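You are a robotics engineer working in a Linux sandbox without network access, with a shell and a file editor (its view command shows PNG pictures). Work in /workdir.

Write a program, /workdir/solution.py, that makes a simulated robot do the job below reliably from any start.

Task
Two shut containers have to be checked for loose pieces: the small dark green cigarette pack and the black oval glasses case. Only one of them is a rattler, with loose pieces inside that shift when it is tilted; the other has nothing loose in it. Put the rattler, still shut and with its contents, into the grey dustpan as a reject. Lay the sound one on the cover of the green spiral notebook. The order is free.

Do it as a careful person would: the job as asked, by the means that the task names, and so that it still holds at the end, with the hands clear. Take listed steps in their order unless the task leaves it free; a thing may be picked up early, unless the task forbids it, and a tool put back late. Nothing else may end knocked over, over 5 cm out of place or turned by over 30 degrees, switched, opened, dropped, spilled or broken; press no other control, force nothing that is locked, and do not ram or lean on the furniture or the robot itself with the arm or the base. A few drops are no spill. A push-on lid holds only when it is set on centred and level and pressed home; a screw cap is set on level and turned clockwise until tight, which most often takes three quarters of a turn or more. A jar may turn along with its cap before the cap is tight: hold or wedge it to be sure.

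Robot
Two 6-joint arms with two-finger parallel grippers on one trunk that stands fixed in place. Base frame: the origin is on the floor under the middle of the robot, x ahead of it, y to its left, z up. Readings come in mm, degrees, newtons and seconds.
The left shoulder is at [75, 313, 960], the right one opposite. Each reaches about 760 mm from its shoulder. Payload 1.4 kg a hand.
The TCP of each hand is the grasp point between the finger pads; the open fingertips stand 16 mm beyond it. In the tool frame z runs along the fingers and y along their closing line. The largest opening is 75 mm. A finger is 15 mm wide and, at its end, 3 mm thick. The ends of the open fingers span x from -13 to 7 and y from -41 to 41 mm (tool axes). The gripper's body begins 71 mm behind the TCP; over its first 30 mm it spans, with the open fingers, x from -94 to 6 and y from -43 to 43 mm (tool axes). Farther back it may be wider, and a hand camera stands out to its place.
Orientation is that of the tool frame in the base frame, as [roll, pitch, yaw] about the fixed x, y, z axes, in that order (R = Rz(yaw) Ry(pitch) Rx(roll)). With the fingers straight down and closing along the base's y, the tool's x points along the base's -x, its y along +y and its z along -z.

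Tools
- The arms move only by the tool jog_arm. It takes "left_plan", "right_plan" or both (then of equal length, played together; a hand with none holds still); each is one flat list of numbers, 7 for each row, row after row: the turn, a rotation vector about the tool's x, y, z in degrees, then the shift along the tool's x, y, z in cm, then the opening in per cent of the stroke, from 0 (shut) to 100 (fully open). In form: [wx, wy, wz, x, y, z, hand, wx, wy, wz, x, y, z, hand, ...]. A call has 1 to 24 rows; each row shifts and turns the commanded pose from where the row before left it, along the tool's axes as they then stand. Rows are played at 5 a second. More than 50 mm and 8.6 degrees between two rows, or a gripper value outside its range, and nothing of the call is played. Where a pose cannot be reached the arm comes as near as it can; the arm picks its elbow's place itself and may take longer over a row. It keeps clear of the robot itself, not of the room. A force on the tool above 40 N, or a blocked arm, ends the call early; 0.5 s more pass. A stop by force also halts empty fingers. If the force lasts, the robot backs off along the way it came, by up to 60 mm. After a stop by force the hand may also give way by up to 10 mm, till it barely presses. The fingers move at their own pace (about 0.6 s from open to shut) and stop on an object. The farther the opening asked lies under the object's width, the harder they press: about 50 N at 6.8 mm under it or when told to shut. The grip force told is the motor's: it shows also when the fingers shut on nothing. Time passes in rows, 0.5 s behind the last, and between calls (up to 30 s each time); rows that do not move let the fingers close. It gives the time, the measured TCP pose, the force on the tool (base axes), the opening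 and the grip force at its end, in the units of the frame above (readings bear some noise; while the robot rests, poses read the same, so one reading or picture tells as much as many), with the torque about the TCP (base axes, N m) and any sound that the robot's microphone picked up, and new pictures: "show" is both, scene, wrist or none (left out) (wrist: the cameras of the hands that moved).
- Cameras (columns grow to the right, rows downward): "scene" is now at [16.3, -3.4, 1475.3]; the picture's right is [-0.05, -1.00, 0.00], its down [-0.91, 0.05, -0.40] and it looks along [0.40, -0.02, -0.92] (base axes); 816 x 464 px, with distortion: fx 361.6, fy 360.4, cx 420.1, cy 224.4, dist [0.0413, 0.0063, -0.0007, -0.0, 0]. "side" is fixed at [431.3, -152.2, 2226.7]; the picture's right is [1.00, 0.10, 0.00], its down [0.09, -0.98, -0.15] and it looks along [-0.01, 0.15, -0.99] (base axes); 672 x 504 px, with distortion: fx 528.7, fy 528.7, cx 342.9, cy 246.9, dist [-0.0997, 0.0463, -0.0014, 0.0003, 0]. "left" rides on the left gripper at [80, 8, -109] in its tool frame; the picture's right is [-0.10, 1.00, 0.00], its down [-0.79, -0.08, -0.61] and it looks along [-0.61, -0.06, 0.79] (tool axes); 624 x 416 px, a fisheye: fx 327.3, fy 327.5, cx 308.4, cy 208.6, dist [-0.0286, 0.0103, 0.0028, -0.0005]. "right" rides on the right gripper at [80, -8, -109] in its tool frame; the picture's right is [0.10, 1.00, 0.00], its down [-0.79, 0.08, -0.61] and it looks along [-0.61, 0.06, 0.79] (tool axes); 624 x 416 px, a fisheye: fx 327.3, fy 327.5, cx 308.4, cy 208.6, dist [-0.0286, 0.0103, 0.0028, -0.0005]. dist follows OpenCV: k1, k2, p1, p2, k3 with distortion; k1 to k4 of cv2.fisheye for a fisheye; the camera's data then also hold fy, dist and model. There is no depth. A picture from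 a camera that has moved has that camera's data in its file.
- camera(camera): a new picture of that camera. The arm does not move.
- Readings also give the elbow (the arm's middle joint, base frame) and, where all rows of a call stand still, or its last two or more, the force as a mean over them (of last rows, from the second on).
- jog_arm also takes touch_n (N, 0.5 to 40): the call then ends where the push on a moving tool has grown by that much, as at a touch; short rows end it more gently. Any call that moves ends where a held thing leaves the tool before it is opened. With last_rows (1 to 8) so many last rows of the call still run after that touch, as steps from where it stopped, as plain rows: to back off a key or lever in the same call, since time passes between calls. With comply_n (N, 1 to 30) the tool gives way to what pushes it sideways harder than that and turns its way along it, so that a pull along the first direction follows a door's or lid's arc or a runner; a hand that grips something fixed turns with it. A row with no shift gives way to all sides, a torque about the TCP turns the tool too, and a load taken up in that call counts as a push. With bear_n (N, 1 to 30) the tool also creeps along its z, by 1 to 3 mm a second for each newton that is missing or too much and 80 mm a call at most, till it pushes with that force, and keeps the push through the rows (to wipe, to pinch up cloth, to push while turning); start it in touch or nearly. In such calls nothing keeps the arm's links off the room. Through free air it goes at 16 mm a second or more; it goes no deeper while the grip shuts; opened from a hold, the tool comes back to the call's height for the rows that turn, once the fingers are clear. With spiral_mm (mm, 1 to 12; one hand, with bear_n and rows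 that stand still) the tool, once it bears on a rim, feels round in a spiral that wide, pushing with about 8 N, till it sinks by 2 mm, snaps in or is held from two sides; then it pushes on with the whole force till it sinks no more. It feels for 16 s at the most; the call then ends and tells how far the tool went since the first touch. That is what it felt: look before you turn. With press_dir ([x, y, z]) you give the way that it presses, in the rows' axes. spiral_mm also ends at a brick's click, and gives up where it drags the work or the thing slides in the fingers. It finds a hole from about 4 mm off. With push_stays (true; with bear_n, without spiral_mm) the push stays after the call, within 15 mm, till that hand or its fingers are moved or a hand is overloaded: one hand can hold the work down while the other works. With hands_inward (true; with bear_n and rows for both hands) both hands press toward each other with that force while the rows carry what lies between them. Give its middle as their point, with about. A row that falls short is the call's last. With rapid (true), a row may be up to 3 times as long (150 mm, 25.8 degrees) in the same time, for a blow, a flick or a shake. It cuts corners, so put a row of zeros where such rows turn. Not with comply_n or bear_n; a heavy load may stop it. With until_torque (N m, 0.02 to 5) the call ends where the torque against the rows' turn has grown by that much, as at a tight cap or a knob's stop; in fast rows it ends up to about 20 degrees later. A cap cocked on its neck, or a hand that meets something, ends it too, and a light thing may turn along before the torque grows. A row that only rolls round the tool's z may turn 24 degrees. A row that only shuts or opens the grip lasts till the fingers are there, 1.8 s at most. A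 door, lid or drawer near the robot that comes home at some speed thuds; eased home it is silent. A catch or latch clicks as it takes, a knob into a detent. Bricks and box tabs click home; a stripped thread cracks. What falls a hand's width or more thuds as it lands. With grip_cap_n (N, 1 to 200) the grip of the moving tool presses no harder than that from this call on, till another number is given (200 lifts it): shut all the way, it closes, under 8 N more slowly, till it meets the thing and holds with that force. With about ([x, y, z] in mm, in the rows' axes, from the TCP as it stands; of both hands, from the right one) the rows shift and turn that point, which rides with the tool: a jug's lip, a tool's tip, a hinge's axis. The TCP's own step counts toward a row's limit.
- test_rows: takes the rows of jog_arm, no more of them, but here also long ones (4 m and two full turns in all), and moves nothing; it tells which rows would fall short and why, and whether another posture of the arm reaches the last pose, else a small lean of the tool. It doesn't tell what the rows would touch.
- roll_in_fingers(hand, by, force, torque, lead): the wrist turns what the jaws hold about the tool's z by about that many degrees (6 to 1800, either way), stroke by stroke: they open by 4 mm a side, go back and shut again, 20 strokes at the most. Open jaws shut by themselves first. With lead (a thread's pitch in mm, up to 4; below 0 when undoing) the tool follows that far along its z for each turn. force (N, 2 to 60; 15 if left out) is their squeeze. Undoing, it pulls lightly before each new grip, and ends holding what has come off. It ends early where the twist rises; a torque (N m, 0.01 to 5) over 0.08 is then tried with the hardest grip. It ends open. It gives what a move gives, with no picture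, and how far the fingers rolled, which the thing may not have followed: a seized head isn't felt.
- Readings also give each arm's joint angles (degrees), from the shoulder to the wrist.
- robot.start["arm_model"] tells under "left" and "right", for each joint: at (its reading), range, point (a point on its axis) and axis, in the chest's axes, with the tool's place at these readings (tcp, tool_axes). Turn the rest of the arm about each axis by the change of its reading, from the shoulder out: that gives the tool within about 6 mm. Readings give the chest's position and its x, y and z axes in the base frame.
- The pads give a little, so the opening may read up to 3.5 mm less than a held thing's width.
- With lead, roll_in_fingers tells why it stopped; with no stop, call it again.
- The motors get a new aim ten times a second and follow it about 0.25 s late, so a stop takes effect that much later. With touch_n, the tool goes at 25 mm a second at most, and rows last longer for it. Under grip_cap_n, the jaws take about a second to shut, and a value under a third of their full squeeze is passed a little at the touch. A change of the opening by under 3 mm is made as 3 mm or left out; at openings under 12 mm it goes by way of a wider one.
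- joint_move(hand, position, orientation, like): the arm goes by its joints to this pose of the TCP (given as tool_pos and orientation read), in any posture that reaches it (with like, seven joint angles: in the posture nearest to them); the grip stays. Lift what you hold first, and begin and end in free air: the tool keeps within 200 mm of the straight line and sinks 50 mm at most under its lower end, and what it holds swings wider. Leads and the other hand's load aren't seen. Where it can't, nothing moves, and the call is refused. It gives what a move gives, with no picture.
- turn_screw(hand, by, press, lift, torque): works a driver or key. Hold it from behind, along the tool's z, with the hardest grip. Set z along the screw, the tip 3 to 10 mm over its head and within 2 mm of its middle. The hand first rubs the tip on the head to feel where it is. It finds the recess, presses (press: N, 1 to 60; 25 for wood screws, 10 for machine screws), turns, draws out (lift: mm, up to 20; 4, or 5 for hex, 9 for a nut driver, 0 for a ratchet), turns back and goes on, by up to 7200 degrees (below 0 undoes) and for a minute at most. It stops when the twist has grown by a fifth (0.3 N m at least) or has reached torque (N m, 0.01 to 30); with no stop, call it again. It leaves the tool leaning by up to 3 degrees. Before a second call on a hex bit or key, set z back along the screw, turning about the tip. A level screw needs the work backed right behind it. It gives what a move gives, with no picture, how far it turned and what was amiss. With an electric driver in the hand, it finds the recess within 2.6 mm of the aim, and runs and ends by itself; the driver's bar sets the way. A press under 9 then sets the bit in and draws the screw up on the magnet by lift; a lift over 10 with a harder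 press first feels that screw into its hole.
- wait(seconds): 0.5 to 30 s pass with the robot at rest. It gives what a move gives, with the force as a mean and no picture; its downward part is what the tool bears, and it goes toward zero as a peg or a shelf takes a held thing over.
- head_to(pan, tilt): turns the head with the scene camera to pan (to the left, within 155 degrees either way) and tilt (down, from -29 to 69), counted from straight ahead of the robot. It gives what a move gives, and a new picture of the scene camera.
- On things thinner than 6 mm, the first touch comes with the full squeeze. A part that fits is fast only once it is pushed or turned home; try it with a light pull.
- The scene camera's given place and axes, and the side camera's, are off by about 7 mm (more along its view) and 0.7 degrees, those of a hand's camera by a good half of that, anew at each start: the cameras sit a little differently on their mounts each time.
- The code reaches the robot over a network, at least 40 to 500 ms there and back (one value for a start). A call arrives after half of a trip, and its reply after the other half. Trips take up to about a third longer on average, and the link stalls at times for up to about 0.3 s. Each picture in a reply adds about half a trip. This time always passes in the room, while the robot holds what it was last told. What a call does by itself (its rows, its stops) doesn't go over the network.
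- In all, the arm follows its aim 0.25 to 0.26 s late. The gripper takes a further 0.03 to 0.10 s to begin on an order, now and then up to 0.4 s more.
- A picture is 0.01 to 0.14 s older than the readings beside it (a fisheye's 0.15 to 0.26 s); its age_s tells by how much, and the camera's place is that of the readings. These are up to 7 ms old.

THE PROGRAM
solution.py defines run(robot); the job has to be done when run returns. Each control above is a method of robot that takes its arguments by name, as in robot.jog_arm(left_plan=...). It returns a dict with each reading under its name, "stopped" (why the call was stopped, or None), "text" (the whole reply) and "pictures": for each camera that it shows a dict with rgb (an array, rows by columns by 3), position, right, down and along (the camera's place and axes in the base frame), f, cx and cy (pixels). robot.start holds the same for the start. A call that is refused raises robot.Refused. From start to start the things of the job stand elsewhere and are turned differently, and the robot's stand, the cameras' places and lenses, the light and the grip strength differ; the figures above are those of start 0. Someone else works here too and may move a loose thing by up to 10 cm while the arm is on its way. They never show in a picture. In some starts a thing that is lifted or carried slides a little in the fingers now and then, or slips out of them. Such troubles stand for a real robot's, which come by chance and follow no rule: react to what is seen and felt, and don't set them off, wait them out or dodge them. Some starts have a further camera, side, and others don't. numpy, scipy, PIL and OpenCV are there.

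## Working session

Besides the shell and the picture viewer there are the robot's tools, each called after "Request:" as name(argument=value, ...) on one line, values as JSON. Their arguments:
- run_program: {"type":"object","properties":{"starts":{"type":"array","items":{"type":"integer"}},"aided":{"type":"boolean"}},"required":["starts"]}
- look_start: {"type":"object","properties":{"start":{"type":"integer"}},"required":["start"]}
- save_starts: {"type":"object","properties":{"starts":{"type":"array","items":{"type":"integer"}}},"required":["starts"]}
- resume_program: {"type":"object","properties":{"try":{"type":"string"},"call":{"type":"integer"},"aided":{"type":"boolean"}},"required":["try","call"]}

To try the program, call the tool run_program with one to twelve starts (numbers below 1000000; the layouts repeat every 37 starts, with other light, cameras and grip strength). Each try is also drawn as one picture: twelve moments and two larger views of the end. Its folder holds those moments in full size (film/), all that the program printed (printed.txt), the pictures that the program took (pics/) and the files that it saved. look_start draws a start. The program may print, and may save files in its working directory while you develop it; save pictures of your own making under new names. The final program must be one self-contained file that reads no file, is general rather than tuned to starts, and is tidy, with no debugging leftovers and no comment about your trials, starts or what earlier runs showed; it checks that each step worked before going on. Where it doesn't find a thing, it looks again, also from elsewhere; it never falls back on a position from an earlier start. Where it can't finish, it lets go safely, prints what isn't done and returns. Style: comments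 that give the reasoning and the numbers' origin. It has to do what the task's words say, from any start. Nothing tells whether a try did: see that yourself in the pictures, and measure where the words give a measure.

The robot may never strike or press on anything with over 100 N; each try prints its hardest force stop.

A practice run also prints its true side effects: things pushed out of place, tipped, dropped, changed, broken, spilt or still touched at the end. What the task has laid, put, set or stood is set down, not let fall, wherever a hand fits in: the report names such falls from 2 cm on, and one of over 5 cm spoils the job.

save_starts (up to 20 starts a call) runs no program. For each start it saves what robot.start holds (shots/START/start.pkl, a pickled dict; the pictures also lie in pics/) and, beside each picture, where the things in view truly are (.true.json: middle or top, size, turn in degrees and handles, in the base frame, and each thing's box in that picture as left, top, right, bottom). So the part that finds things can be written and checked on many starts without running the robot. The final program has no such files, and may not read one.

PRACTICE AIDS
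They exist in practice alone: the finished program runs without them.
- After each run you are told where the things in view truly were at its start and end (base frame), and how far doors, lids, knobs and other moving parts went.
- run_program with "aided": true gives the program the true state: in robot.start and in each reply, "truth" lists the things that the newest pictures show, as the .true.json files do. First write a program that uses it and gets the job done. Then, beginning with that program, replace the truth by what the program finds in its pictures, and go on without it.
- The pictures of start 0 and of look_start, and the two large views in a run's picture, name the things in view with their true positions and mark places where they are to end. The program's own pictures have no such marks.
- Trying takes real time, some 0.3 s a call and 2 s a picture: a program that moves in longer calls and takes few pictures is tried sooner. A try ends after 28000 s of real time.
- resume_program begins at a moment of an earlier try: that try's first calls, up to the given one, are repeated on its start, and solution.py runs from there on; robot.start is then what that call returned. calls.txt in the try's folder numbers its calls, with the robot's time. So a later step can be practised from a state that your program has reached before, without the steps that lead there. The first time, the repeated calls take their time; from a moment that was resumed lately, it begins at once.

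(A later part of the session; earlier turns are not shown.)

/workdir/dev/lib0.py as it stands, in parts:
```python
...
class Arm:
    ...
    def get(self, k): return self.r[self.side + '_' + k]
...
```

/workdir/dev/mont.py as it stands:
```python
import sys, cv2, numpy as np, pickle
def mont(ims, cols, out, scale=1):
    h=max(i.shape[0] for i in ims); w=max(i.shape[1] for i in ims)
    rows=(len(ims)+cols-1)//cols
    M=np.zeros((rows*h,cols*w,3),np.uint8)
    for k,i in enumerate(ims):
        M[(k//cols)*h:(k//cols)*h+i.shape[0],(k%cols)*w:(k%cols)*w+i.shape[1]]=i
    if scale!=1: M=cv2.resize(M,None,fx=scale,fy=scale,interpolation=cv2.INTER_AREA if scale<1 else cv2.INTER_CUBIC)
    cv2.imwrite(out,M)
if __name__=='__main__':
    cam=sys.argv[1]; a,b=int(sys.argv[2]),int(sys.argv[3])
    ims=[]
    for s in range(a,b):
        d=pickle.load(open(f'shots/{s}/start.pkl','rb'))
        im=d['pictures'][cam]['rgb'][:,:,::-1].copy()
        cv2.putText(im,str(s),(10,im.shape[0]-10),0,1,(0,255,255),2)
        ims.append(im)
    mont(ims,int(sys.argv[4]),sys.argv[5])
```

Request:
run_program(starts=[1,3,5,8,9,14,16,19], aided=true)

```text
start 1: the program ran to its end; ended at 21 s after 11 calls; force stops 0; side effects: none; picture: runs/025_start1/film.png
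truly, at the start (base frame, mm): cigarette pack middle [776.0, 307.0, 753.0], turned -4.0 degrees; dustpan middle [437.0, -358.0, 775.0], turned 89.0 degrees; glasses case middle [374.0, 56.0, 763.0], turned -161.0 degrees; notebook middle [590.0, -35.0, 749.0], turned 85.0 degrees
truly, at the end (base frame, mm): cigarette pack middle [776.0, 307.0, 753.0], turned -4.0 degrees; dustpan middle [437.0, -358.0, 775.0], turned 89.0 degrees; glasses case middle [374.0, 56.0, 763.0], turned -161.0 degrees; notebook middle [590.0, -35.0, 749.0], turned 85.0 degrees; cigarette pack lid middle [779.0, 349.0, 756.0], turned to -0.0 degrees (shut 0.0, open 150.0); cover of the yellow paperback book middle [698.0, -212.0, 775.0], turned to -0.0 degrees (shut 0.0, open 180.0); front half of the yellow paperback book middle [698.0, -212.0, 772.0], turned to -0.0 degrees (shut 0.0, open 180.0); yellow paperback book middle [698.0, -212.0, 765.0], turned -94.0 degrees; index card middle [640.0, -490.0, 745.0], its own corners [[604.0, -425.0, 744.0], [600.0, -552.0, 743.0], [676.0, -555.0, 743.0], [680.0, -428.0, 744.0]], 100% lying open; cover of the blue paperback book middle [700.0, -215.0, 760.0], turned to -0.0 degrees (shut 0.0, open 180.0); front half of the blue paperback book middle [700.0, -215.0, 756.0], turned to -0.0 degrees (shut 0.0, open 180.0); blue paperback book middle [700.0, -215.0, 747.0], turned -86.0 degrees; cover of the pale pink paperback book middle [923.0, 539.0, 751.0], turned to -0.0 degrees (shut 0.0, open 180.0); front half of the pale pink paperback book middle [923.0, 539.0, 749.0], turned to -0.0 degrees (shut 0.0, open 180.0); pale pink paperback book middle [924.0, 539.0, 745.0], turned -41.0 degrees; cover of the white paperback book middle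 [1040.0, 408.0, 754.0], turned to -0.0 degrees (shut 0.0, open 180.0)
truly, parts that move: cover of the yellow paperback book turns from 0 (shut) to 180 (open) degrees: -0 at the start, -0 to -0 on the way, -0 at the end; front half of the yellow paperback book turns from 0 (shut) to 180 (open) degrees: -0 at the start, -0 to -0 on the way, -0 at the end; cover of the blue paperback book turns from 0 (shut) to 180 (open) degrees: -0 at the start, -0 to -0 on the way, -0 at the end; front half of the blue paperback book turns from 0 (shut) to 180 (open) degrees: -0 at the start, -0 to -0 on the way, -0 at the end; cigarette pack lid turns from 0 (shut) to 150 (open) degrees: -0 at the start, -0 to -0 on the way, -0 at the end; cover of the pale pink paperback book turns from 0 (shut) to 180 (open) degrees: -0 at the start, -0 to -0 on the way, -0 at the end; front half of the pale pink paperback book turns from 0 (shut) to 180 (open) degrees: -0 at the start, -0 to -0 on the way, -0 at the end; cover of the white paperback book turns from 0 (shut) to 180 (open) degrees: -0 at the start, -0 to -0 on the way, -0 at the end

start 3: the program ran to its end; ended at 26 s after 11 calls; force stops 0; side effects: none; picture: runs/025_start3/film.png
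truly, at the start (base frame, mm): cigarette pack middle [749.0, 244.0, 753.0], turned 74.0 degrees; dustpan middle [430.0, -159.0, 775.0], turned -83.0 degrees; glasses case middle [355.0, 244.0, 763.0], turned 90.0 degrees; notebook middle [580.0, 120.0, 749.0], turned 90.0 degrees
truly, at the end (base frame, mm): cigarette pack middle [749.0, 244.0, 753.0], turned 74.0 degrees; dustpan middle [430.0, -159.0, 775.0], turned -83.0 degrees; glasses case middle [355.0, 244.0, 763.0], turned 90.0 degrees; notebook middle [580.0, 120.0, 749.0], turned 90.0 degrees; cigarette pack lid middle [709.0, 256.0, 756.0], turned to -0.0 degrees (shut 0.0, open 150.0); index card middle [640.0, -340.0, 745.0], its own corners [[604.0, -275.0, 744.0], [600.0, -402.0, 743.0], [676.0, -405.0, 743.0], [680.0, -278.0, 744.0]], 100% lying open; cover of the yellow paperback book middle [698.0, -62.0, 775.0], turned to -0.0 degrees (shut 0.0, open 180.0); front half of the yellow paperback book middle [698.0, -62.0, 772.0], turned to -0.0 degrees (shut 0.0, open 180.0); yellow paperback book middle [698.0, -62.0, 765.0], turned -94.0 degrees; cover of the blue paperback book middle [700.0, -65.0, 760.0], turned to -0.0 degrees (shut 0.0, open 180.0); front half of the blue paperback book middle [700.0, -65.0, 756.0], turned to -0.0 degrees (shut 0.0, open 180.0); blue paperback book middle [700.0, -65.0, 747.0], turned -86.0 degrees; coaster middle [660.0, -470.0, 746.0], turned 0.0 degrees; ashtray middle [815.0, -395.0, 759.0], turned 0.0 degrees
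truly, parts that move: cigarette pack lid turns from 0 (shut) to 150 (open) degrees: -0 at the start, -0 to -0 on the way, -0 at the end; cover of the yellow paperback book turns from 0 (shut) to 180 (open) degrees: -0 at the start, -0 to -0 on the way, -0 at the end; front half of the yellow paperback book turns from 0 (shut) to 180 (open) degrees: -0 at the start, -0 to -0 on the way, -0 at the end; cover of the blue paperback book turns from 0 (shut) to 180 (open) degrees: -0 at the start, -0 to -0 on the way, -0 at the end; front half of the blue paperback book turns from 0 (shut) to 180 (open) degrees: -0 at the start, -0 to -0 on the way, -0 at the end

start 5: the program ran to its end; ended at 19 s after 11 calls; force stops 0; side effects: none; picture: runs/025_start5/film.png
truly, at the start (base frame, mm): cigarette pack middle [613.0, 287.0, 753.0], turned -107.0 degrees; dustpan middle [423.0, -318.0, 775.0], turned 90.0 degrees; glasses case middle [321.0, 196.0, 763.0], turned -15.0 degrees; notebook middle [530.0, 70.0, 749.0], turned 90.0 degrees; cover of the yellow paperback book middle [648.0, -112.0, 775.0], turned to -0.0 degrees (shut 0.0, open 180.0); front half of the yellow paperback book middle [648.0, -112.0, 772.0], turned to -0.0 degrees (shut 0.0, open 180.0); yellow paperback book middle [648.0, -112.0, 765.0], turned -94.0 degrees; cover of the blue paperback book middle [650.0, -115.0, 760.0], turned to -0.0 degrees (shut 0.0, open 180.0); front half of the blue paperback book middle [650.0, -115.0, 756.0], turned to -0.0 degrees (shut 0.0, open 180.0)
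truly, at the end (base frame, mm): cigarette pack middle [613.0, 287.0, 753.0], turned -107.0 degrees; dustpan middle [423.0, -318.0, 775.0], turned 90.0 degrees; glasses case middle [321.0, 196.0, 763.0], turned -15.0 degrees; notebook middle [530.0, 70.0, 749.0], turned 90.0 degrees; cigarette pack lid middle [653.0, 274.0, 756.0], turned to -0.0 degrees (shut 0.0, open 150.0); index card middle [590.0, -390.0, 745.0], its own corners [[554.0, -325.0, 744.0], [550.0, -452.0, 743.0], [626.0, -455.0, 743.0], [630.0, -328.0, 744.0]], 100% lying open; cover of the yellow paperback book middle [648.0, -112.0, 775.0], turned to -0.0 degrees (shut 0.0, open 180.0); front half of the yellow paperback book middle [648.0, -112.0, 772.0], turned to -0.0 degrees (shut 0.0, open 180.0); yellow paperback book middle [648.0, -112.0, 765.0], turned -94.0 degrees; cover of the blue paperback book middle [650.0, -115.0, 760.0], turned to -0.0 degrees (shut 0.0, open 180.0); front half of the blue paperback book middle [650.0, -115.0, 756.0], turned to -0.0 degrees (shut 0.0, open 180.0); blue paperback book middle [650.0, -115.0, 747.0], turned -86.0 degrees; coaster middle [610.0, -520.0, 746.0], turned 0.0 degrees; cigarette butt middle [747.0, -441.0, 754.0], turned 9.0 degrees; ashtray middle [765.0, -445.0, 759.0], turned 0.0 degrees; cigarette butt middle [779.0, -431.0, 754.0], turned 120.0 degrees
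truly, parts that move: cover of the yellow paperback book turns from 0 (shut) to 180 (open) degrees: -0 at the start, -0 to -0 on the way, -0 at the end; front half of the yellow paperback book turns from 0 (shut) to 180 (open) degrees: -0 at the start, -0 to -0 on the way, -0 at the end; cover of the blue paperback book turns from 0 (shut) to 180 (open) degrees: -0 at the start, -0 to -0 on the way, -0 at the end; front half of the blue paperback book turns from 0 (shut) to 180 (open) degrees: -0 at the start, -0 to -0 on the way, -0 at the end; cigarette pack lid turns from 0 (shut) to 150 (open) degrees: -0 at the start, -0 to -0 on the way, -0 at the end; cover of the pale pink paperback book turns from 0 (shut) to 180 (open) degrees: -0 at the start, -0 to -0 on the way, -0 at the end

start 8: the program ran to its end; ended at 21 s after 11 calls; force stops 0; side effects: none; picture: runs/025_start8/film.png
truly, at the start (base frame, mm): cigarette pack middle [710.0, 407.0, 753.0], turned -135.0 degrees; dustpan middle [378.0, -343.0, 775.0], turned 88.0 degrees; glasses case middle [318.0, 340.0, 763.0], turned -83.0 degrees; notebook middle [498.0, 77.0, 749.0], turned 82.0 degrees; cover of the yellow paperback book middle [648.0, -112.0, 775.0], turned to -0.0 degrees (shut 0.0, open 180.0); front half of the yellow paperback book middle [648.0, -112.0, 772.0], turned to -0.0 degrees (shut 0.0, open 180.0); yellow paperback book middle [648.0, -112.0, 765.0], turned -94.0 degrees
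truly, at the end (base frame, mm): cigarette pack middle [710.0, 407.0, 753.0], turned -135.0 degrees; dustpan middle [378.0, -343.0, 775.0], turned 88.0 degrees; glasses case middle [318.0, 340.0, 763.0], turned -83.0 degrees; notebook middle [498.0, 77.0, 749.0], turned 82.0 degrees; cigarette pack lid middle [739.0, 378.0, 756.0], turned to -0.0 degrees (shut 0.0, open 150.0); index card middle [590.0, -390.0, 745.0], its own corners [[554.0, -325.0, 744.0], [550.0, -452.0, 743.0], [626.0, -455.0, 743.0], [630.0, -328.0, 744.0]], 100% lying open; cover of the yellow paperback book middle [648.0, -112.0, 775.0], turned to -0.0 degrees (shut 0.0, open 180.0); front half of the yellow paperback book middle [648.0, -112.0, 772.0], turned to -0.0 degrees (shut 0.0, open 180.0); yellow paperback book middle [648.0, -112.0, 765.0], turned -94.0 degrees; cover of the pale pink paperback book middle [873.0, 639.0, 751.0], turned to -0.0 degrees (shut 0.0, open 180.0); cover of the blue paperback book middle [650.0, -115.0, 760.0], turned to -0.0 degrees (shut 0.0, open 180.0); front half of the pale pink paperback book middle [873.0, 639.0, 749.0], turned to -0.0 degrees (shut 0.0, open 180.0); front half of the blue paperback book middle [650.0, -115.0, 756.0], turned to -0.0 degrees (shut 0.0, open 180.0); pale pink paperback book middle [874.0, 639.0, 745.0], turned -41.0 degrees; blue paperback book middle [650.0, -115.0, 747.0], turned -86.0 degrees; coaster middle [610.0, -520.0, 746.0], turned 0.0 degrees
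truly, parts that move: cover of the yellow paperback book turns from 0 (shut) to 180 (open) degrees: -0 at the start, -0 to -0 on the way, -0 at the end; front half of the yellow paperback book turns from 0 (shut) to 180 (open) degrees: -0 at the start, -0 to -0 on the way, -0 at the end; cigarette pack lid turns from 0 (shut) to 150 (open) degrees: -0 at the start, -0 to -0 on the way, -0 at the end; cover of the blue paperback book turns from 0 (shut) to 180 (open) degrees: -0 at the start, -0 to -0 on the way, -0 at the end; front half of the blue paperback book turns from 0 (shut) to 180 (open) degrees: -0 at the start, -0 to -0 on the way, -0 at the end; cover of the pale pink paperback book turns from 0 (shut) to 180 (open) degrees: -0 at the start, -0 to -0 on the way, -0 at the end; front half of the pale pink paperback book turns from 0 (shut) to 180 (open) degrees: -0 at the start, -0 to -0 on the way, -0 at the end; cover of the white paperback book turns from 0 (shut) to 180 (open) degrees: -0 at the start, -0 to -0 on the way, -0 at the end

start 9: the program ran to its end; ended at 28 s after 11 calls; force stops 0; side effects: none; picture: runs/025_start9/film.png
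truly, at the start (base frame, mm): cigarette pack middle [762.0, 202.0, 753.0], turned -61.0 degrees; dustpan middle [473.0, -318.0, 775.0], turned 90.0 degrees; glasses case middle [418.0, 340.0, 763.0], turned -34.0 degrees; notebook middle [466.0, 34.0, 749.0], turned -28.0 degrees
truly, at the end (base frame, mm): cigarette pack middle [762.0, 202.0, 753.0], turned -61.0 degrees; dustpan middle [473.0, -318.0, 775.0], turned 90.0 degrees; glasses case middle [418.0, 340.0, 763.0], turned -34.0 degrees; notebook middle [466.0, 34.0, 749.0], turned -28.0 degrees; cigarette pack lid middle [798.0, 223.0, 756.0], turned to -0.0 degrees (shut 0.0, open 150.0); index card middle [640.0, -390.0, 745.0], its own corners [[604.0, -325.0, 744.0], [600.0, -452.0, 743.0], [676.0, -455.0, 743.0], [680.0, -328.0, 744.0]], 100% lying open; cover of the yellow paperback book middle [698.0, -112.0, 775.0], turned to -0.0 degrees (shut 0.0, open 180.0); front half of the yellow paperback book middle [698.0, -112.0, 772.0], turned to -0.0 degrees (shut 0.0, open 180.0); yellow paperback book middle [698.0, -112.0, 765.0], turned -94.0 degrees; cover of the blue paperback book middle [700.0, -115.0, 760.0], turned to -0.0 degrees (shut 0.0, open 180.0); front half of the blue paperback book middle [700.0, -115.0, 756.0], turned to -0.0 degrees (shut 0.0, open 180.0); blue paperback book middle [700.0, -115.0, 747.0], turned -86.0 degrees; coaster middle [660.0, -520.0, 746.0], turned 0.0 degrees; ashtray middle [815.0, -445.0, 759.0], turned 0.0 degrees
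truly, parts that move: cigarette pack lid turns from 0 (shut) to 150 (open) degrees: -0 at the start, -0 to -0 on the way, -0 at the end; cover of the yellow paperback book turns from 0 (shut) to 180 (open) degrees: -0 at the start, -0 to -0 on the way, -0 at the end; front half of the yellow paperback book turns from 0 (shut) to 180 (open) degrees: -0 at the start, -0 to -0 on the way, -0 at the end; cover of the blue paperback book turns from 0 (shut) to 180 (open) degrees: -0 at the start, -0 to -0 on the way, -0 at the end; front half of the blue paperback book turns from 0 (shut) to 180 (open) degrees: -0 at the start, -0 to -0 on the way, -0 at the end; cover of the white paperback book turns from 0 (shut) to 180 (open) degrees: -0 at the start, -0 to -0 on the way, -0 at the end; front half of the white paperback book turns from 0 (shut) to 180 (open) degrees: -0 at the start, -0 to -0 on the way, -0 at the end

start 14: the program ran to its end; ended at 22 s after 11 calls; force stops 0; side effects: none; picture: runs/025_start14/film.png
truly, at the start (base frame, mm): cigarette pack middle [709.0, 509.0, 753.0], turned -66.0 degrees; dustpan middle [470.0, -240.0, 775.0], turned -86.0 degrees; glasses case middle [496.0, 307.0, 763.0], turned 79.0 degrees; notebook middle [621.0, 99.0, 749.0], turned -103.0 degrees
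truly, at the end (base frame, mm): cigarette pack middle [709.0, 509.0, 753.0], turned -66.0 degrees; dustpan middle [470.0, -240.0, 775.0], turned -86.0 degrees; glasses case middle [417.0, 357.0, 763.0], turned 78.0 degrees; notebook middle [621.0, 99.0, 749.0], turned -103.0 degrees; cigarette pack lid middle [747.0, 526.0, 756.0], turned to -0.0 degrees (shut 0.0, open 150.0); index card middle [690.0, -390.0, 745.0], its own corners [[654.0, -325.0, 744.0], [650.0, -452.0, 743.0], [726.0, -455.0, 743.0], [730.0, -328.0, 744.0]], 100% lying open; cover of the yellow paperback book middle [748.0, -112.0, 775.0], turned to -0.0 degrees (shut 0.0, open 180.0); front half of the yellow paperback book middle [748.0, -112.0, 772.0], turned to -0.0 degrees (shut 0.0, open 180.0); yellow paperback book middle [748.0, -112.0, 765.0], turned -94.0 degrees; cover of the blue paperback book middle [750.0, -115.0, 760.0], turned to -0.0 degrees (shut 0.0, open 180.0); front half of the blue paperback book middle [750.0, -115.0, 756.0], turned to -0.0 degrees (shut 0.0, open 180.0); blue paperback book middle [750.0, -115.0, 747.0], turned -86.0 degrees; coaster middle [710.0, -520.0, 746.0], turned 0.0 degrees; cover of the pale pink paperback book middle [973.0, 639.0, 751.0], turned to -0.0 degrees (shut 0.0, open 180.0); front half of the pale pink paperback book middle [973.0, 639.0, 749.0], turned to -0.0 degrees (shut 0.0, open 180.0); pale pink paperback book middle [974.0, 639.0, 745.0], turned -41.0 degrees
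truly, parts that move: cigarette pack lid turns from 0 (shut) to 150 (open) degrees: -0 at the start, -0 to -0 on the way, -0 at the end; cover of the yellow paperback book turns from 0 (shut) to 180 (open) degrees: -0 at the start, -0 to -0 on the way, -0 at the end; front half of the yellow paperback book turns from 0 (shut) to 180 (open) degrees: -0 at the start, -0 to -0 on the way, -0 at the end; cover of the blue paperback book turns from 0 (shut) to 180 (open) degrees: -0 at the start, -0 to -0 on the way, -0 at the end; front half of the blue paperback book turns from 0 (shut) to 180 (open) degrees: -0 at the start, -0 to -0 on the way, -0 at the end; cover of the pale pink paperback book turns from 0 (shut) to 180 (open) degrees: -0 at the start, -0 to -0 on the way, -0 at the end; front half of the pale pink paperback book turns from 0 (shut) to 180 (open) degrees: -0 at the start, -0 to -0 on the way, -0 at the end; cover of the black paperback book turns from 0 (shut) to 180 (open) degrees: -0 at the start, -0 to -0 on the way, -0 at the end

start 16: the program ran to its end; ended at 23 s after 11 calls; force stops 0; side effects: none; picture: runs/025_start16/film.png
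truly, at the start (base frame, mm): cigarette pack middle [582.0, 526.0, 753.0], turned 97.0 degrees; dustpan middle [760.0, -209.0, 775.0], turned -48.0 degrees; glasses case middle [284.0, 161.0, 763.0], turned 123.0 degrees; notebook middle [573.0, 37.0, 749.0], turned 54.0 degrees; cigarette pack lid middle [541.0, 521.0, 756.0], turned to -0.0 degrees (shut 0.0, open 150.0)
truly, at the end (base frame, mm): cigarette pack middle [582.0, 526.0, 753.0], turned 97.0 degrees; dustpan middle [760.0, -209.0, 775.0], turned -48.0 degrees; glasses case middle [326.0, 130.0, 763.0], turned 122.0 degrees; notebook middle [573.0, 37.0, 749.0], turned 54.0 degrees; cigarette pack lid middle [541.0, 521.0, 756.0], turned to -0.0 degrees (shut 0.0, open 150.0); cover of the pale pink paperback book middle [485.0, 751.0, 751.0], turned to -0.0 degrees (shut 0.0, open 180.0); front half of the pale pink paperback book middle [485.0, 751.0, 749.0], turned to -0.0 degrees (shut 0.0, open 180.0); pale pink paperback book middle [485.0, 751.0, 745.0], turned 4.0 degrees; cover of the white paperback book middle [658.0, 741.0, 754.0], turned to -0.0 degrees (shut 0.0, open 180.0); front half of the white paperback book middle [658.0, 741.0, 751.0], turned to -0.0 degrees (shut 0.0, open 180.0); white paperback book middle [658.0, 741.0, 746.0], turned 22.0 degrees; cover of the black paperback book middle [379.0, 788.0, 771.0], turned to -0.0 degrees (shut 0.0, open 180.0); front half of the black paperback book middle [380.0, 788.0, 765.0], turned to -0.0 degrees (shut 0.0, open 180.0); black paperback book middle [380.0, 788.0, 755.0], turned -46.0 degrees
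truly, parts that move: cigarette pack lid turns from 0 (shut) to 150 (open) degrees: -0 at the start, -0 to -0 on the way, -0 at the end; cover of the black paperback book turns from 0 (shut) to 180 (open) degrees: -0 at the start, -0 to -0 on the way, -0 at the end; front half of the black paperback book turns from 0 (shut) to 180 (open) degrees: -0 at the start, -0 to -0 on the way, -0 at the end; cover of the yellow paperback book turns from 0 (shut) to 180 (open) degrees: -0 at the start, -0 to -0 on the way, -0 at the end; front half of the yellow paperback book turns from 0 (shut) to 180 (open) degrees: -0 at the start, -0 to -0 on the way, -0 at the end; cover of the blue paperback book turns from 0 (shut) to 180 (open) degrees: -0 at the start, -0 to -0 on the way, -0 at the end; front half of the blue paperback book turns from 0 (shut) to 180 (open) degrees: -0 at the start, -0 to -0 on the way, -0 at the end; cover of the pale pink paperback book turns from 0 (shut) to 180 (open) degrees: -0 at the start, -0 to -0 on the way, -0 at the end

start 19: the program ran to its end; ended at 22 s after 11 calls; force stops 0; side effects: none; picture: runs/025_start19/film.png
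truly, at the start (base frame, mm): cigarette pack middle [733.0, 343.0, 753.0], turned 179.0 degrees; dustpan middle [439.0, -239.0, 775.0], turned 91.0 degrees; glasses case middle [444.0, 346.0, 763.0], turned 143.0 degrees; notebook middle [567.0, 128.0, 749.0], turned 84.0 degrees
truly, at the end (base frame, mm): cigarette pack middle [733.0, 343.0, 753.0], turned 179.0 degrees; dustpan middle [439.0, -239.0, 775.0], turned 91.0 degrees; glasses case middle [444.0, 346.0, 763.0], turned 143.0 degrees; notebook middle [567.0, 128.0, 749.0], turned 84.0 degrees; cigarette pack lid middle [733.0, 301.0, 756.0], turned to -0.0 degrees (shut 0.0, open 150.0); index card middle [640.0, -340.0, 745.0], its own corners [[604.0, -275.0, 744.0], [600.0, -402.0, 743.0], [676.0, -405.0, 743.0], [680.0, -278.0, 744.0]], 100% lying open; cover of the yellow paperback book middle [698.0, -62.0, 775.0], turned to -0.0 degrees (shut 0.0, open 180.0); front half of the yellow paperback book middle [698.0, -62.0, 772.0], turned to -0.0 degrees (shut 0.0, open 180.0); yellow paperback book middle [698.0, -62.0, 765.0], turned -94.0 degrees; cover of the blue paperback book middle [700.0, -65.0, 760.0], turned to -0.0 degrees (shut 0.0, open 180.0); front half of the blue paperback book middle [700.0, -65.0, 756.0], turned to -0.0 degrees (shut 0.0, open 180.0); blue paperback book middle [700.0, -65.0, 747.0], turned -86.0 degrees; coaster middle [660.0, -470.0, 746.0], turned 0.0 degrees; cigarette butt middle [797.0, -391.0, 754.0], turned 9.0 degrees; cover of the white paperback book middle [1040.0, 558.0, 754.0], turned to -0.0 degrees (shut 0.0, open 180.0); front half of the white paperback book middle [1040.0, 558.0, 751.0], turned to -0.0 degrees (shut 0.0, open 180.0)
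truly, parts that move: cigarette pack lid turns from 0 (shut) to 150 (open) degrees: -0 at the start, -0 to -0 on the way, -0 at the end; cover of the yellow paperback book turns from 0 (shut) to 180 (open) degrees: -0 at the start, -0 to -0 on the way, -0 at the end; front half of the yellow paperback book turns from 0 (shut) to 180 (open) degrees: -0 at the start, -0 to -0 on the way, -0 at the end; cover of the blue paperback book turns from 0 (shut) to 180 (open) degrees: -0 at the start, -0 to -0 on the way, -0 at the end; front half of the blue paperback book turns from 0 (shut) to 180 (open) degrees: -0 at the start, -0 to -0 on the way, -0 at the end; cover of the white paperback book turns from 0 (shut) to 180 (open) degrees: -0 at the start, -0 to -0 on the way, -0 at the end; front half of the white paperback book turns from 0 (shut) to 180 (open) degrees: -0 at the start, -0 to -0 on the way, -0 at the end; cover of the pale pink paperback book turns from 0 (shut) to 180 (open) degrees: -0 at the start, -0 to -0 on the way, -0 at the end
```

```bash
cd /workdir; cat > dev/data.py <<'EOF'
import sys,pickle,glob; sys.path.insert(0,'dev')
import numpy as np, cv2
from mont import mont
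def load(pat='runs/025_*'):
    out=[]
    for run in sorted(glob.glob(pat),key=lambda s:int(s.split('start')[1])):
        L=pickle.load(open(run+'/log.pkl','rb'))
        for side,es in L.items():
            for e in es:
                for cam,p in (e['r'].get('pictures') or {}).items():
                    out.append(dict(start=int(run.split('start')[1]),side=side,tag=e['tag'],cam=cam,pic=p,r=e['r'],truth={t['name']:t for t in e['r'].get('truth',[])}))
    return out
if __name__=='__main__':
    D=load(); tags=sys.argv[1].split(','); scene=sys.argv[2]=='scene'
    ims=[]
    for d in D:
        if d['tag'] in tags and (d['cam']=='scene')==scene:
            im=d['pic']['rgb'][:,:,::-1].copy(); cv2.putText(im,f"{d['start']} {d['tag']}",(5,25),0,.8,(0,255,255),2); ims.append(im)
    mont(ims,int(sys.argv[3]),'dev/m1.png',float(sys.argv[4]))
EOF
python dev/data.py survey scene 2 1
```

```text
(no output)
```

View /workdir/dev/m1.png

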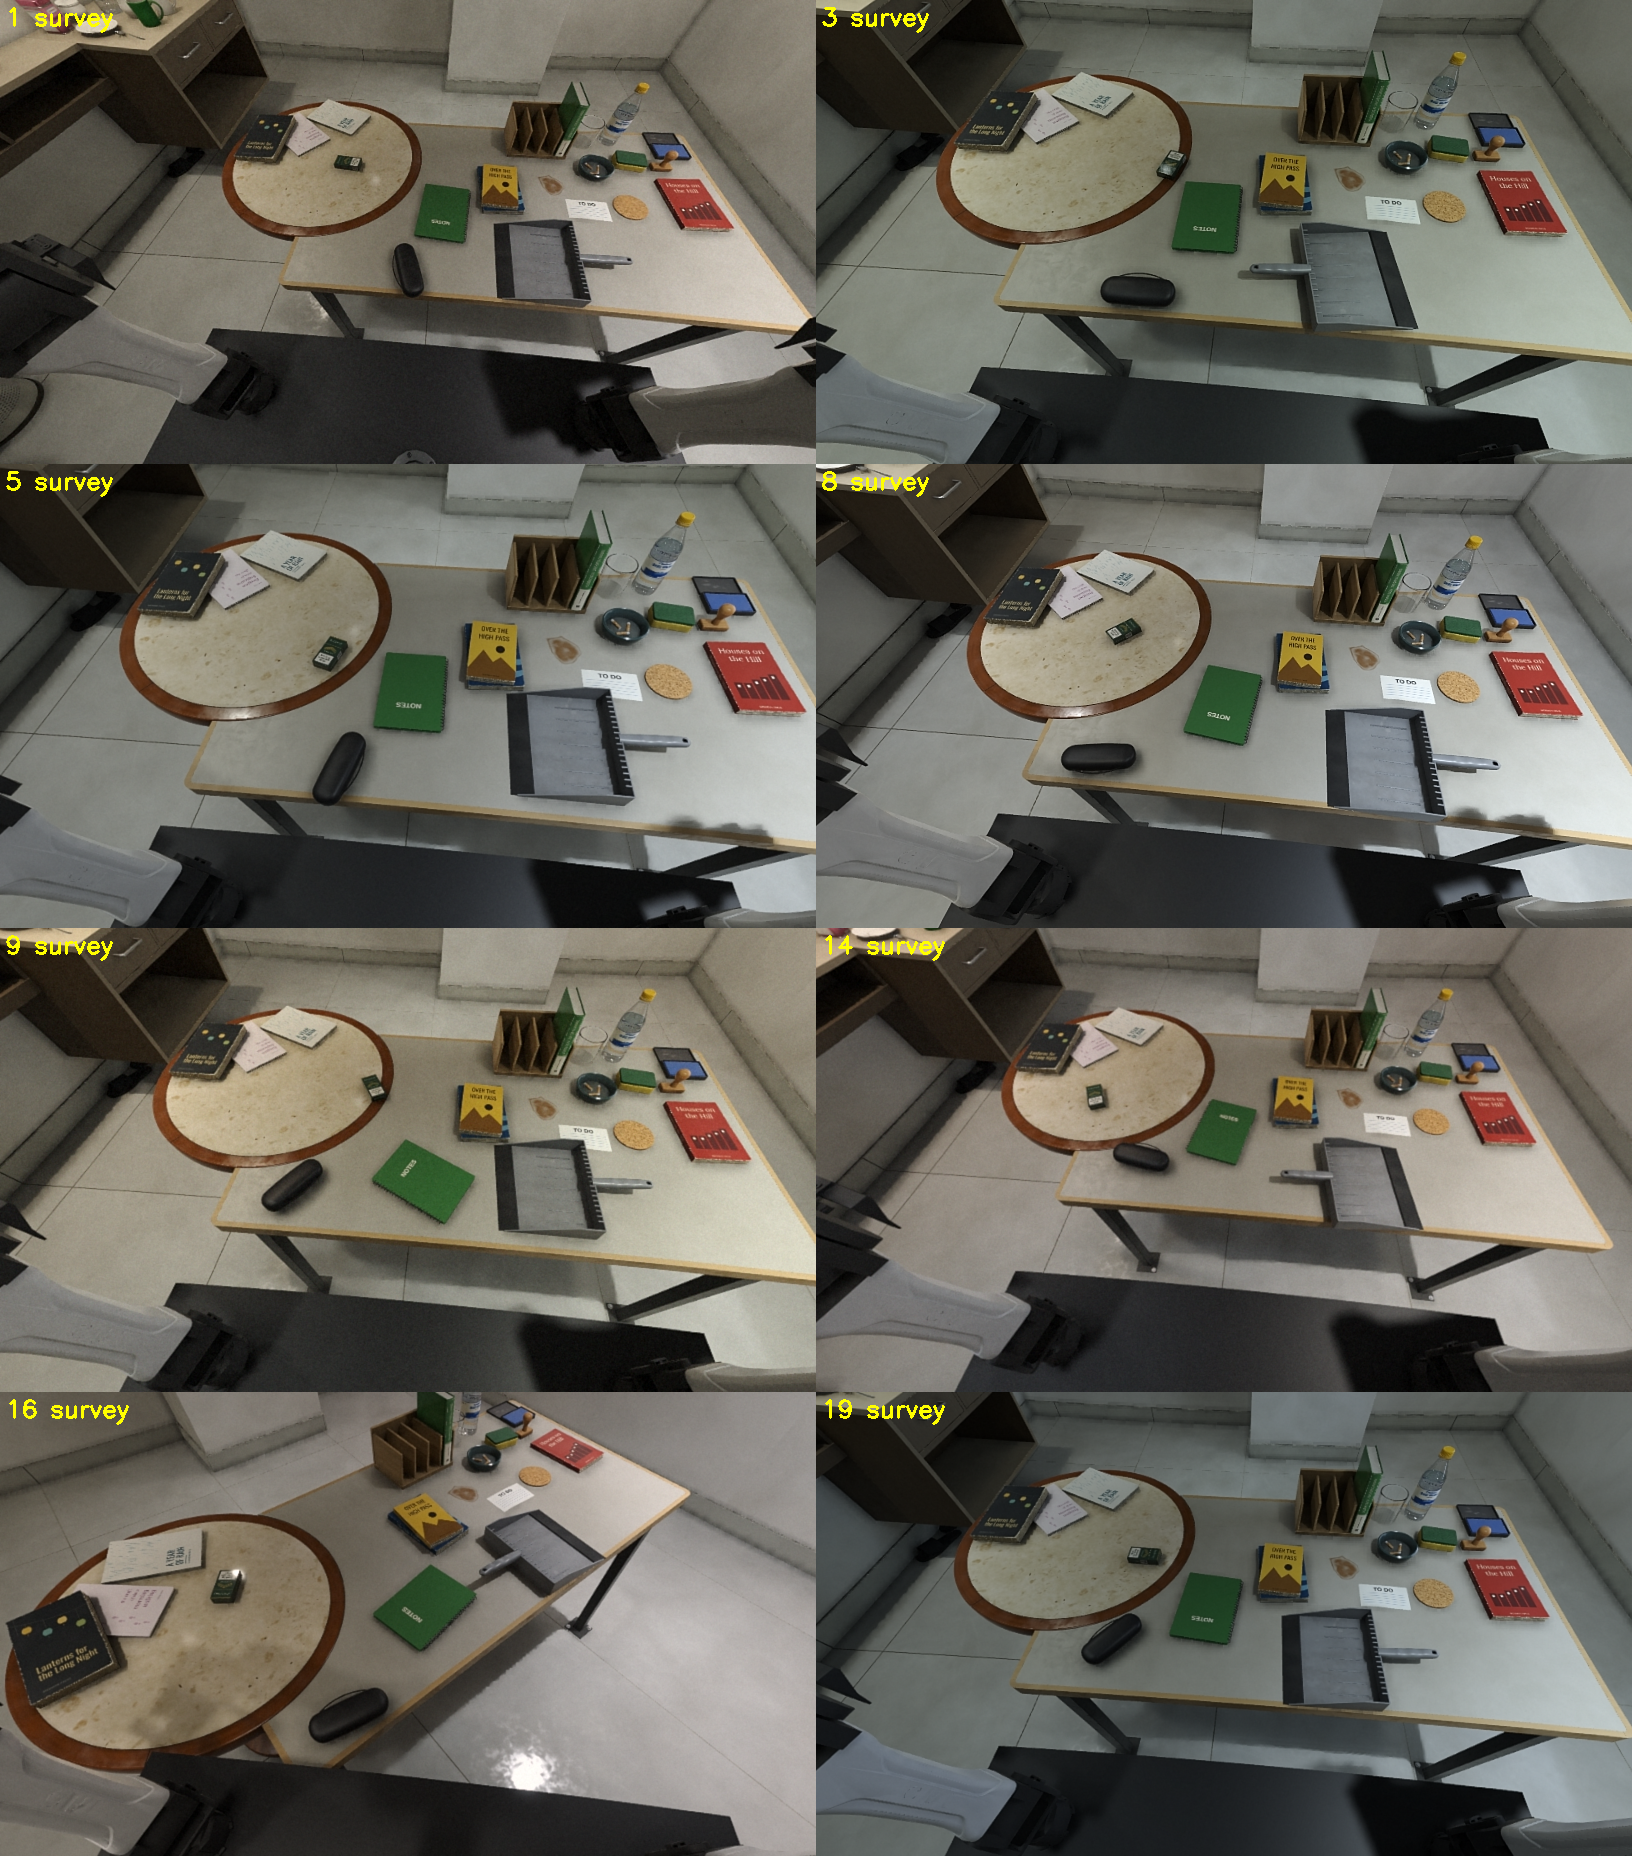

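```bash
cd /workdir; python dev/data.py case1,case2 wrist 4 0.66; cp dev/m1.png dev/m2.png; python dev/data.py pack1,pack2,drag wrist 4 0.66
```

```text
(no output)
```

View /workdir/dev/m2.png

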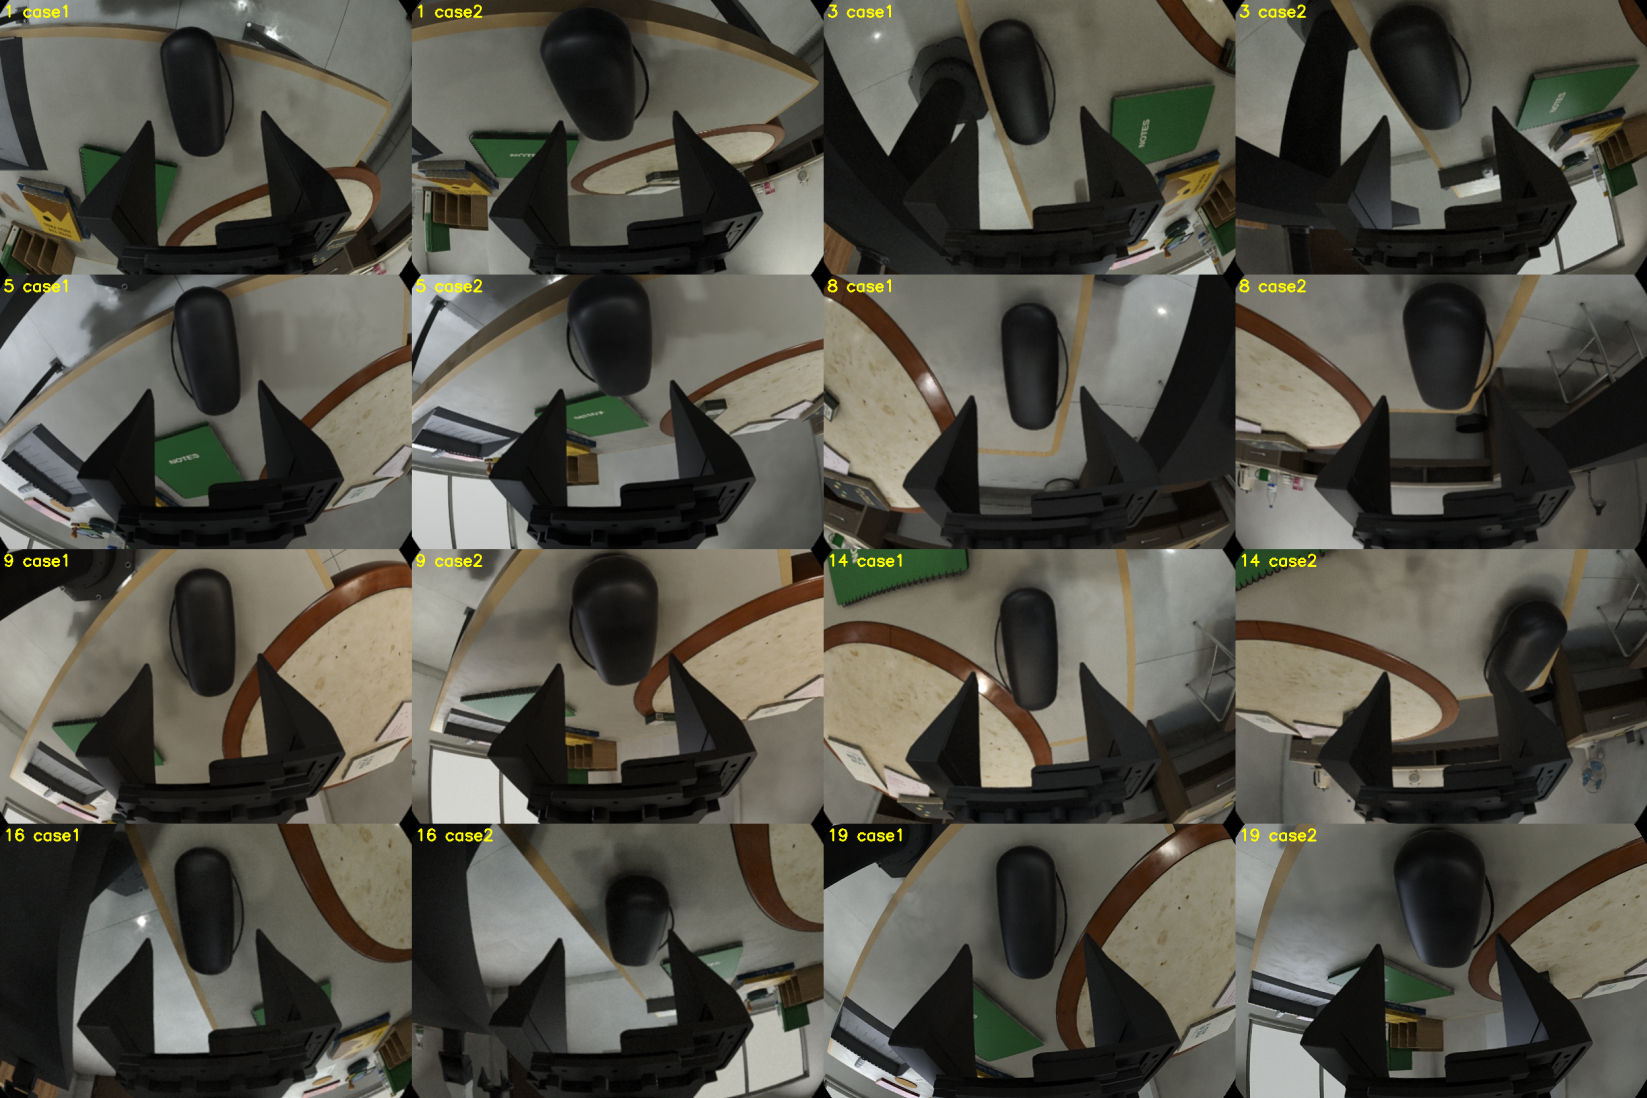

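View /workdir/dev/m1.png

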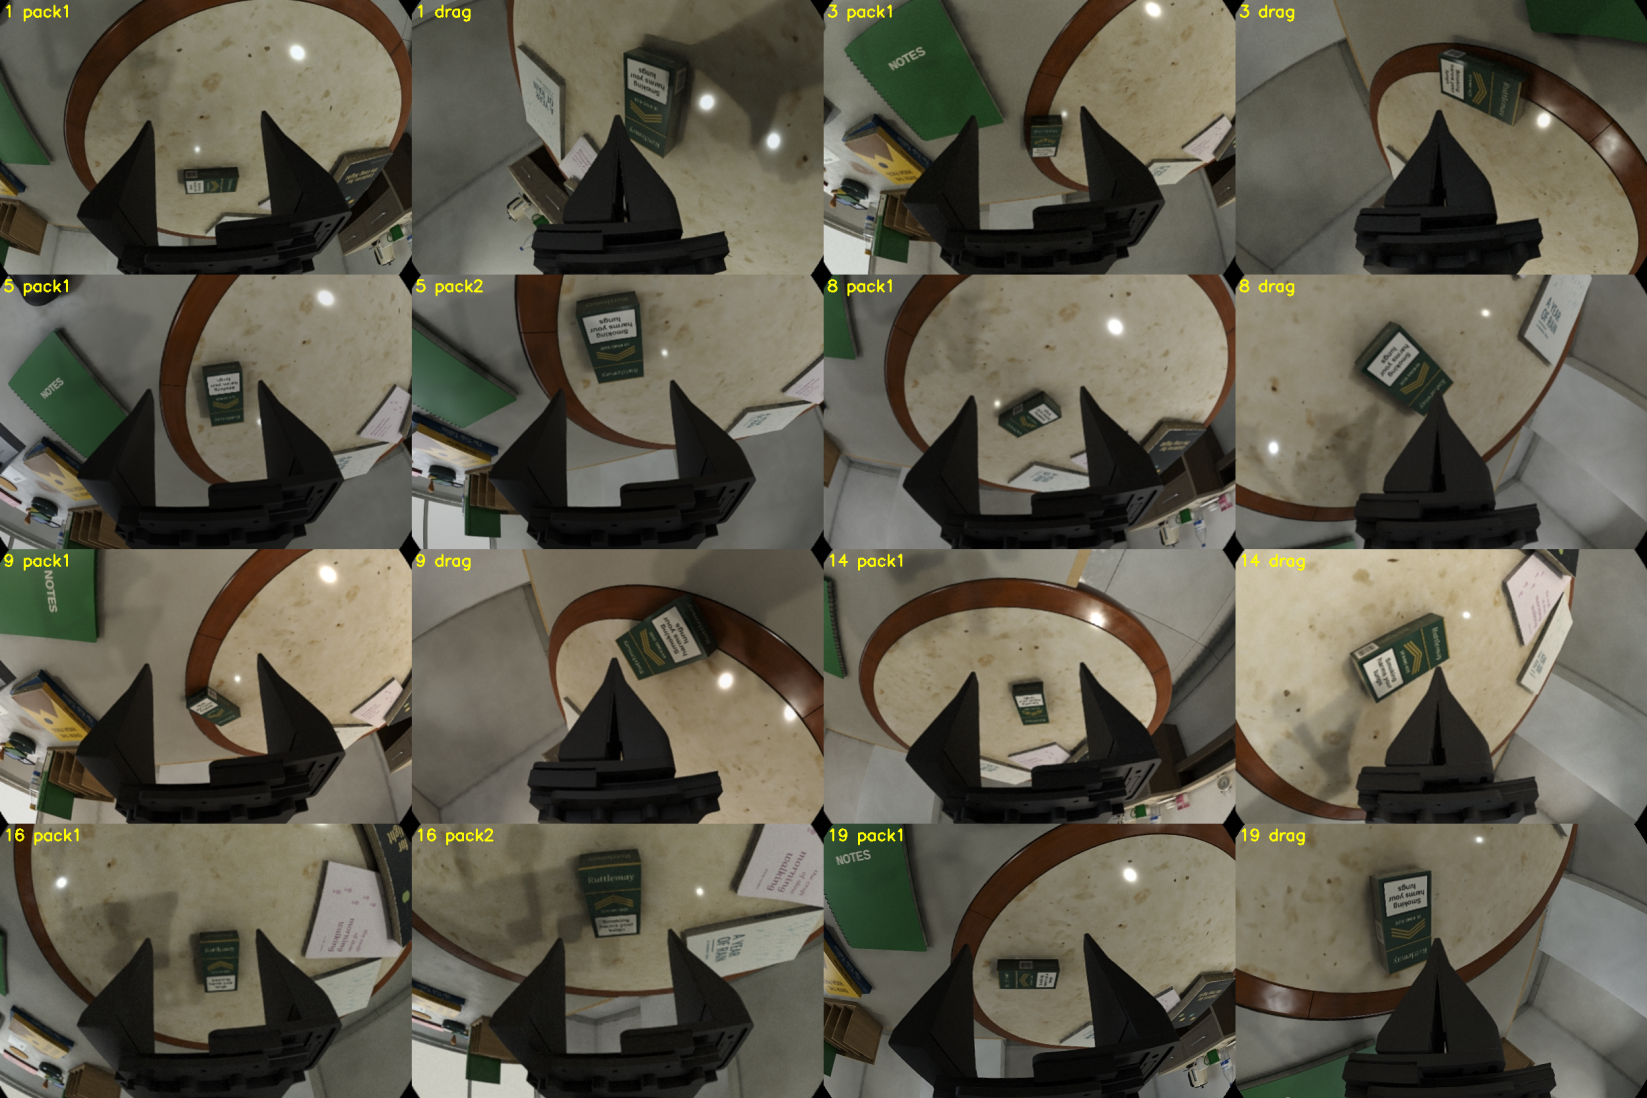

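```bash
cd /workdir; python dev/data.py book,pan wrist 4 0.66
```

```text
(no output)
```

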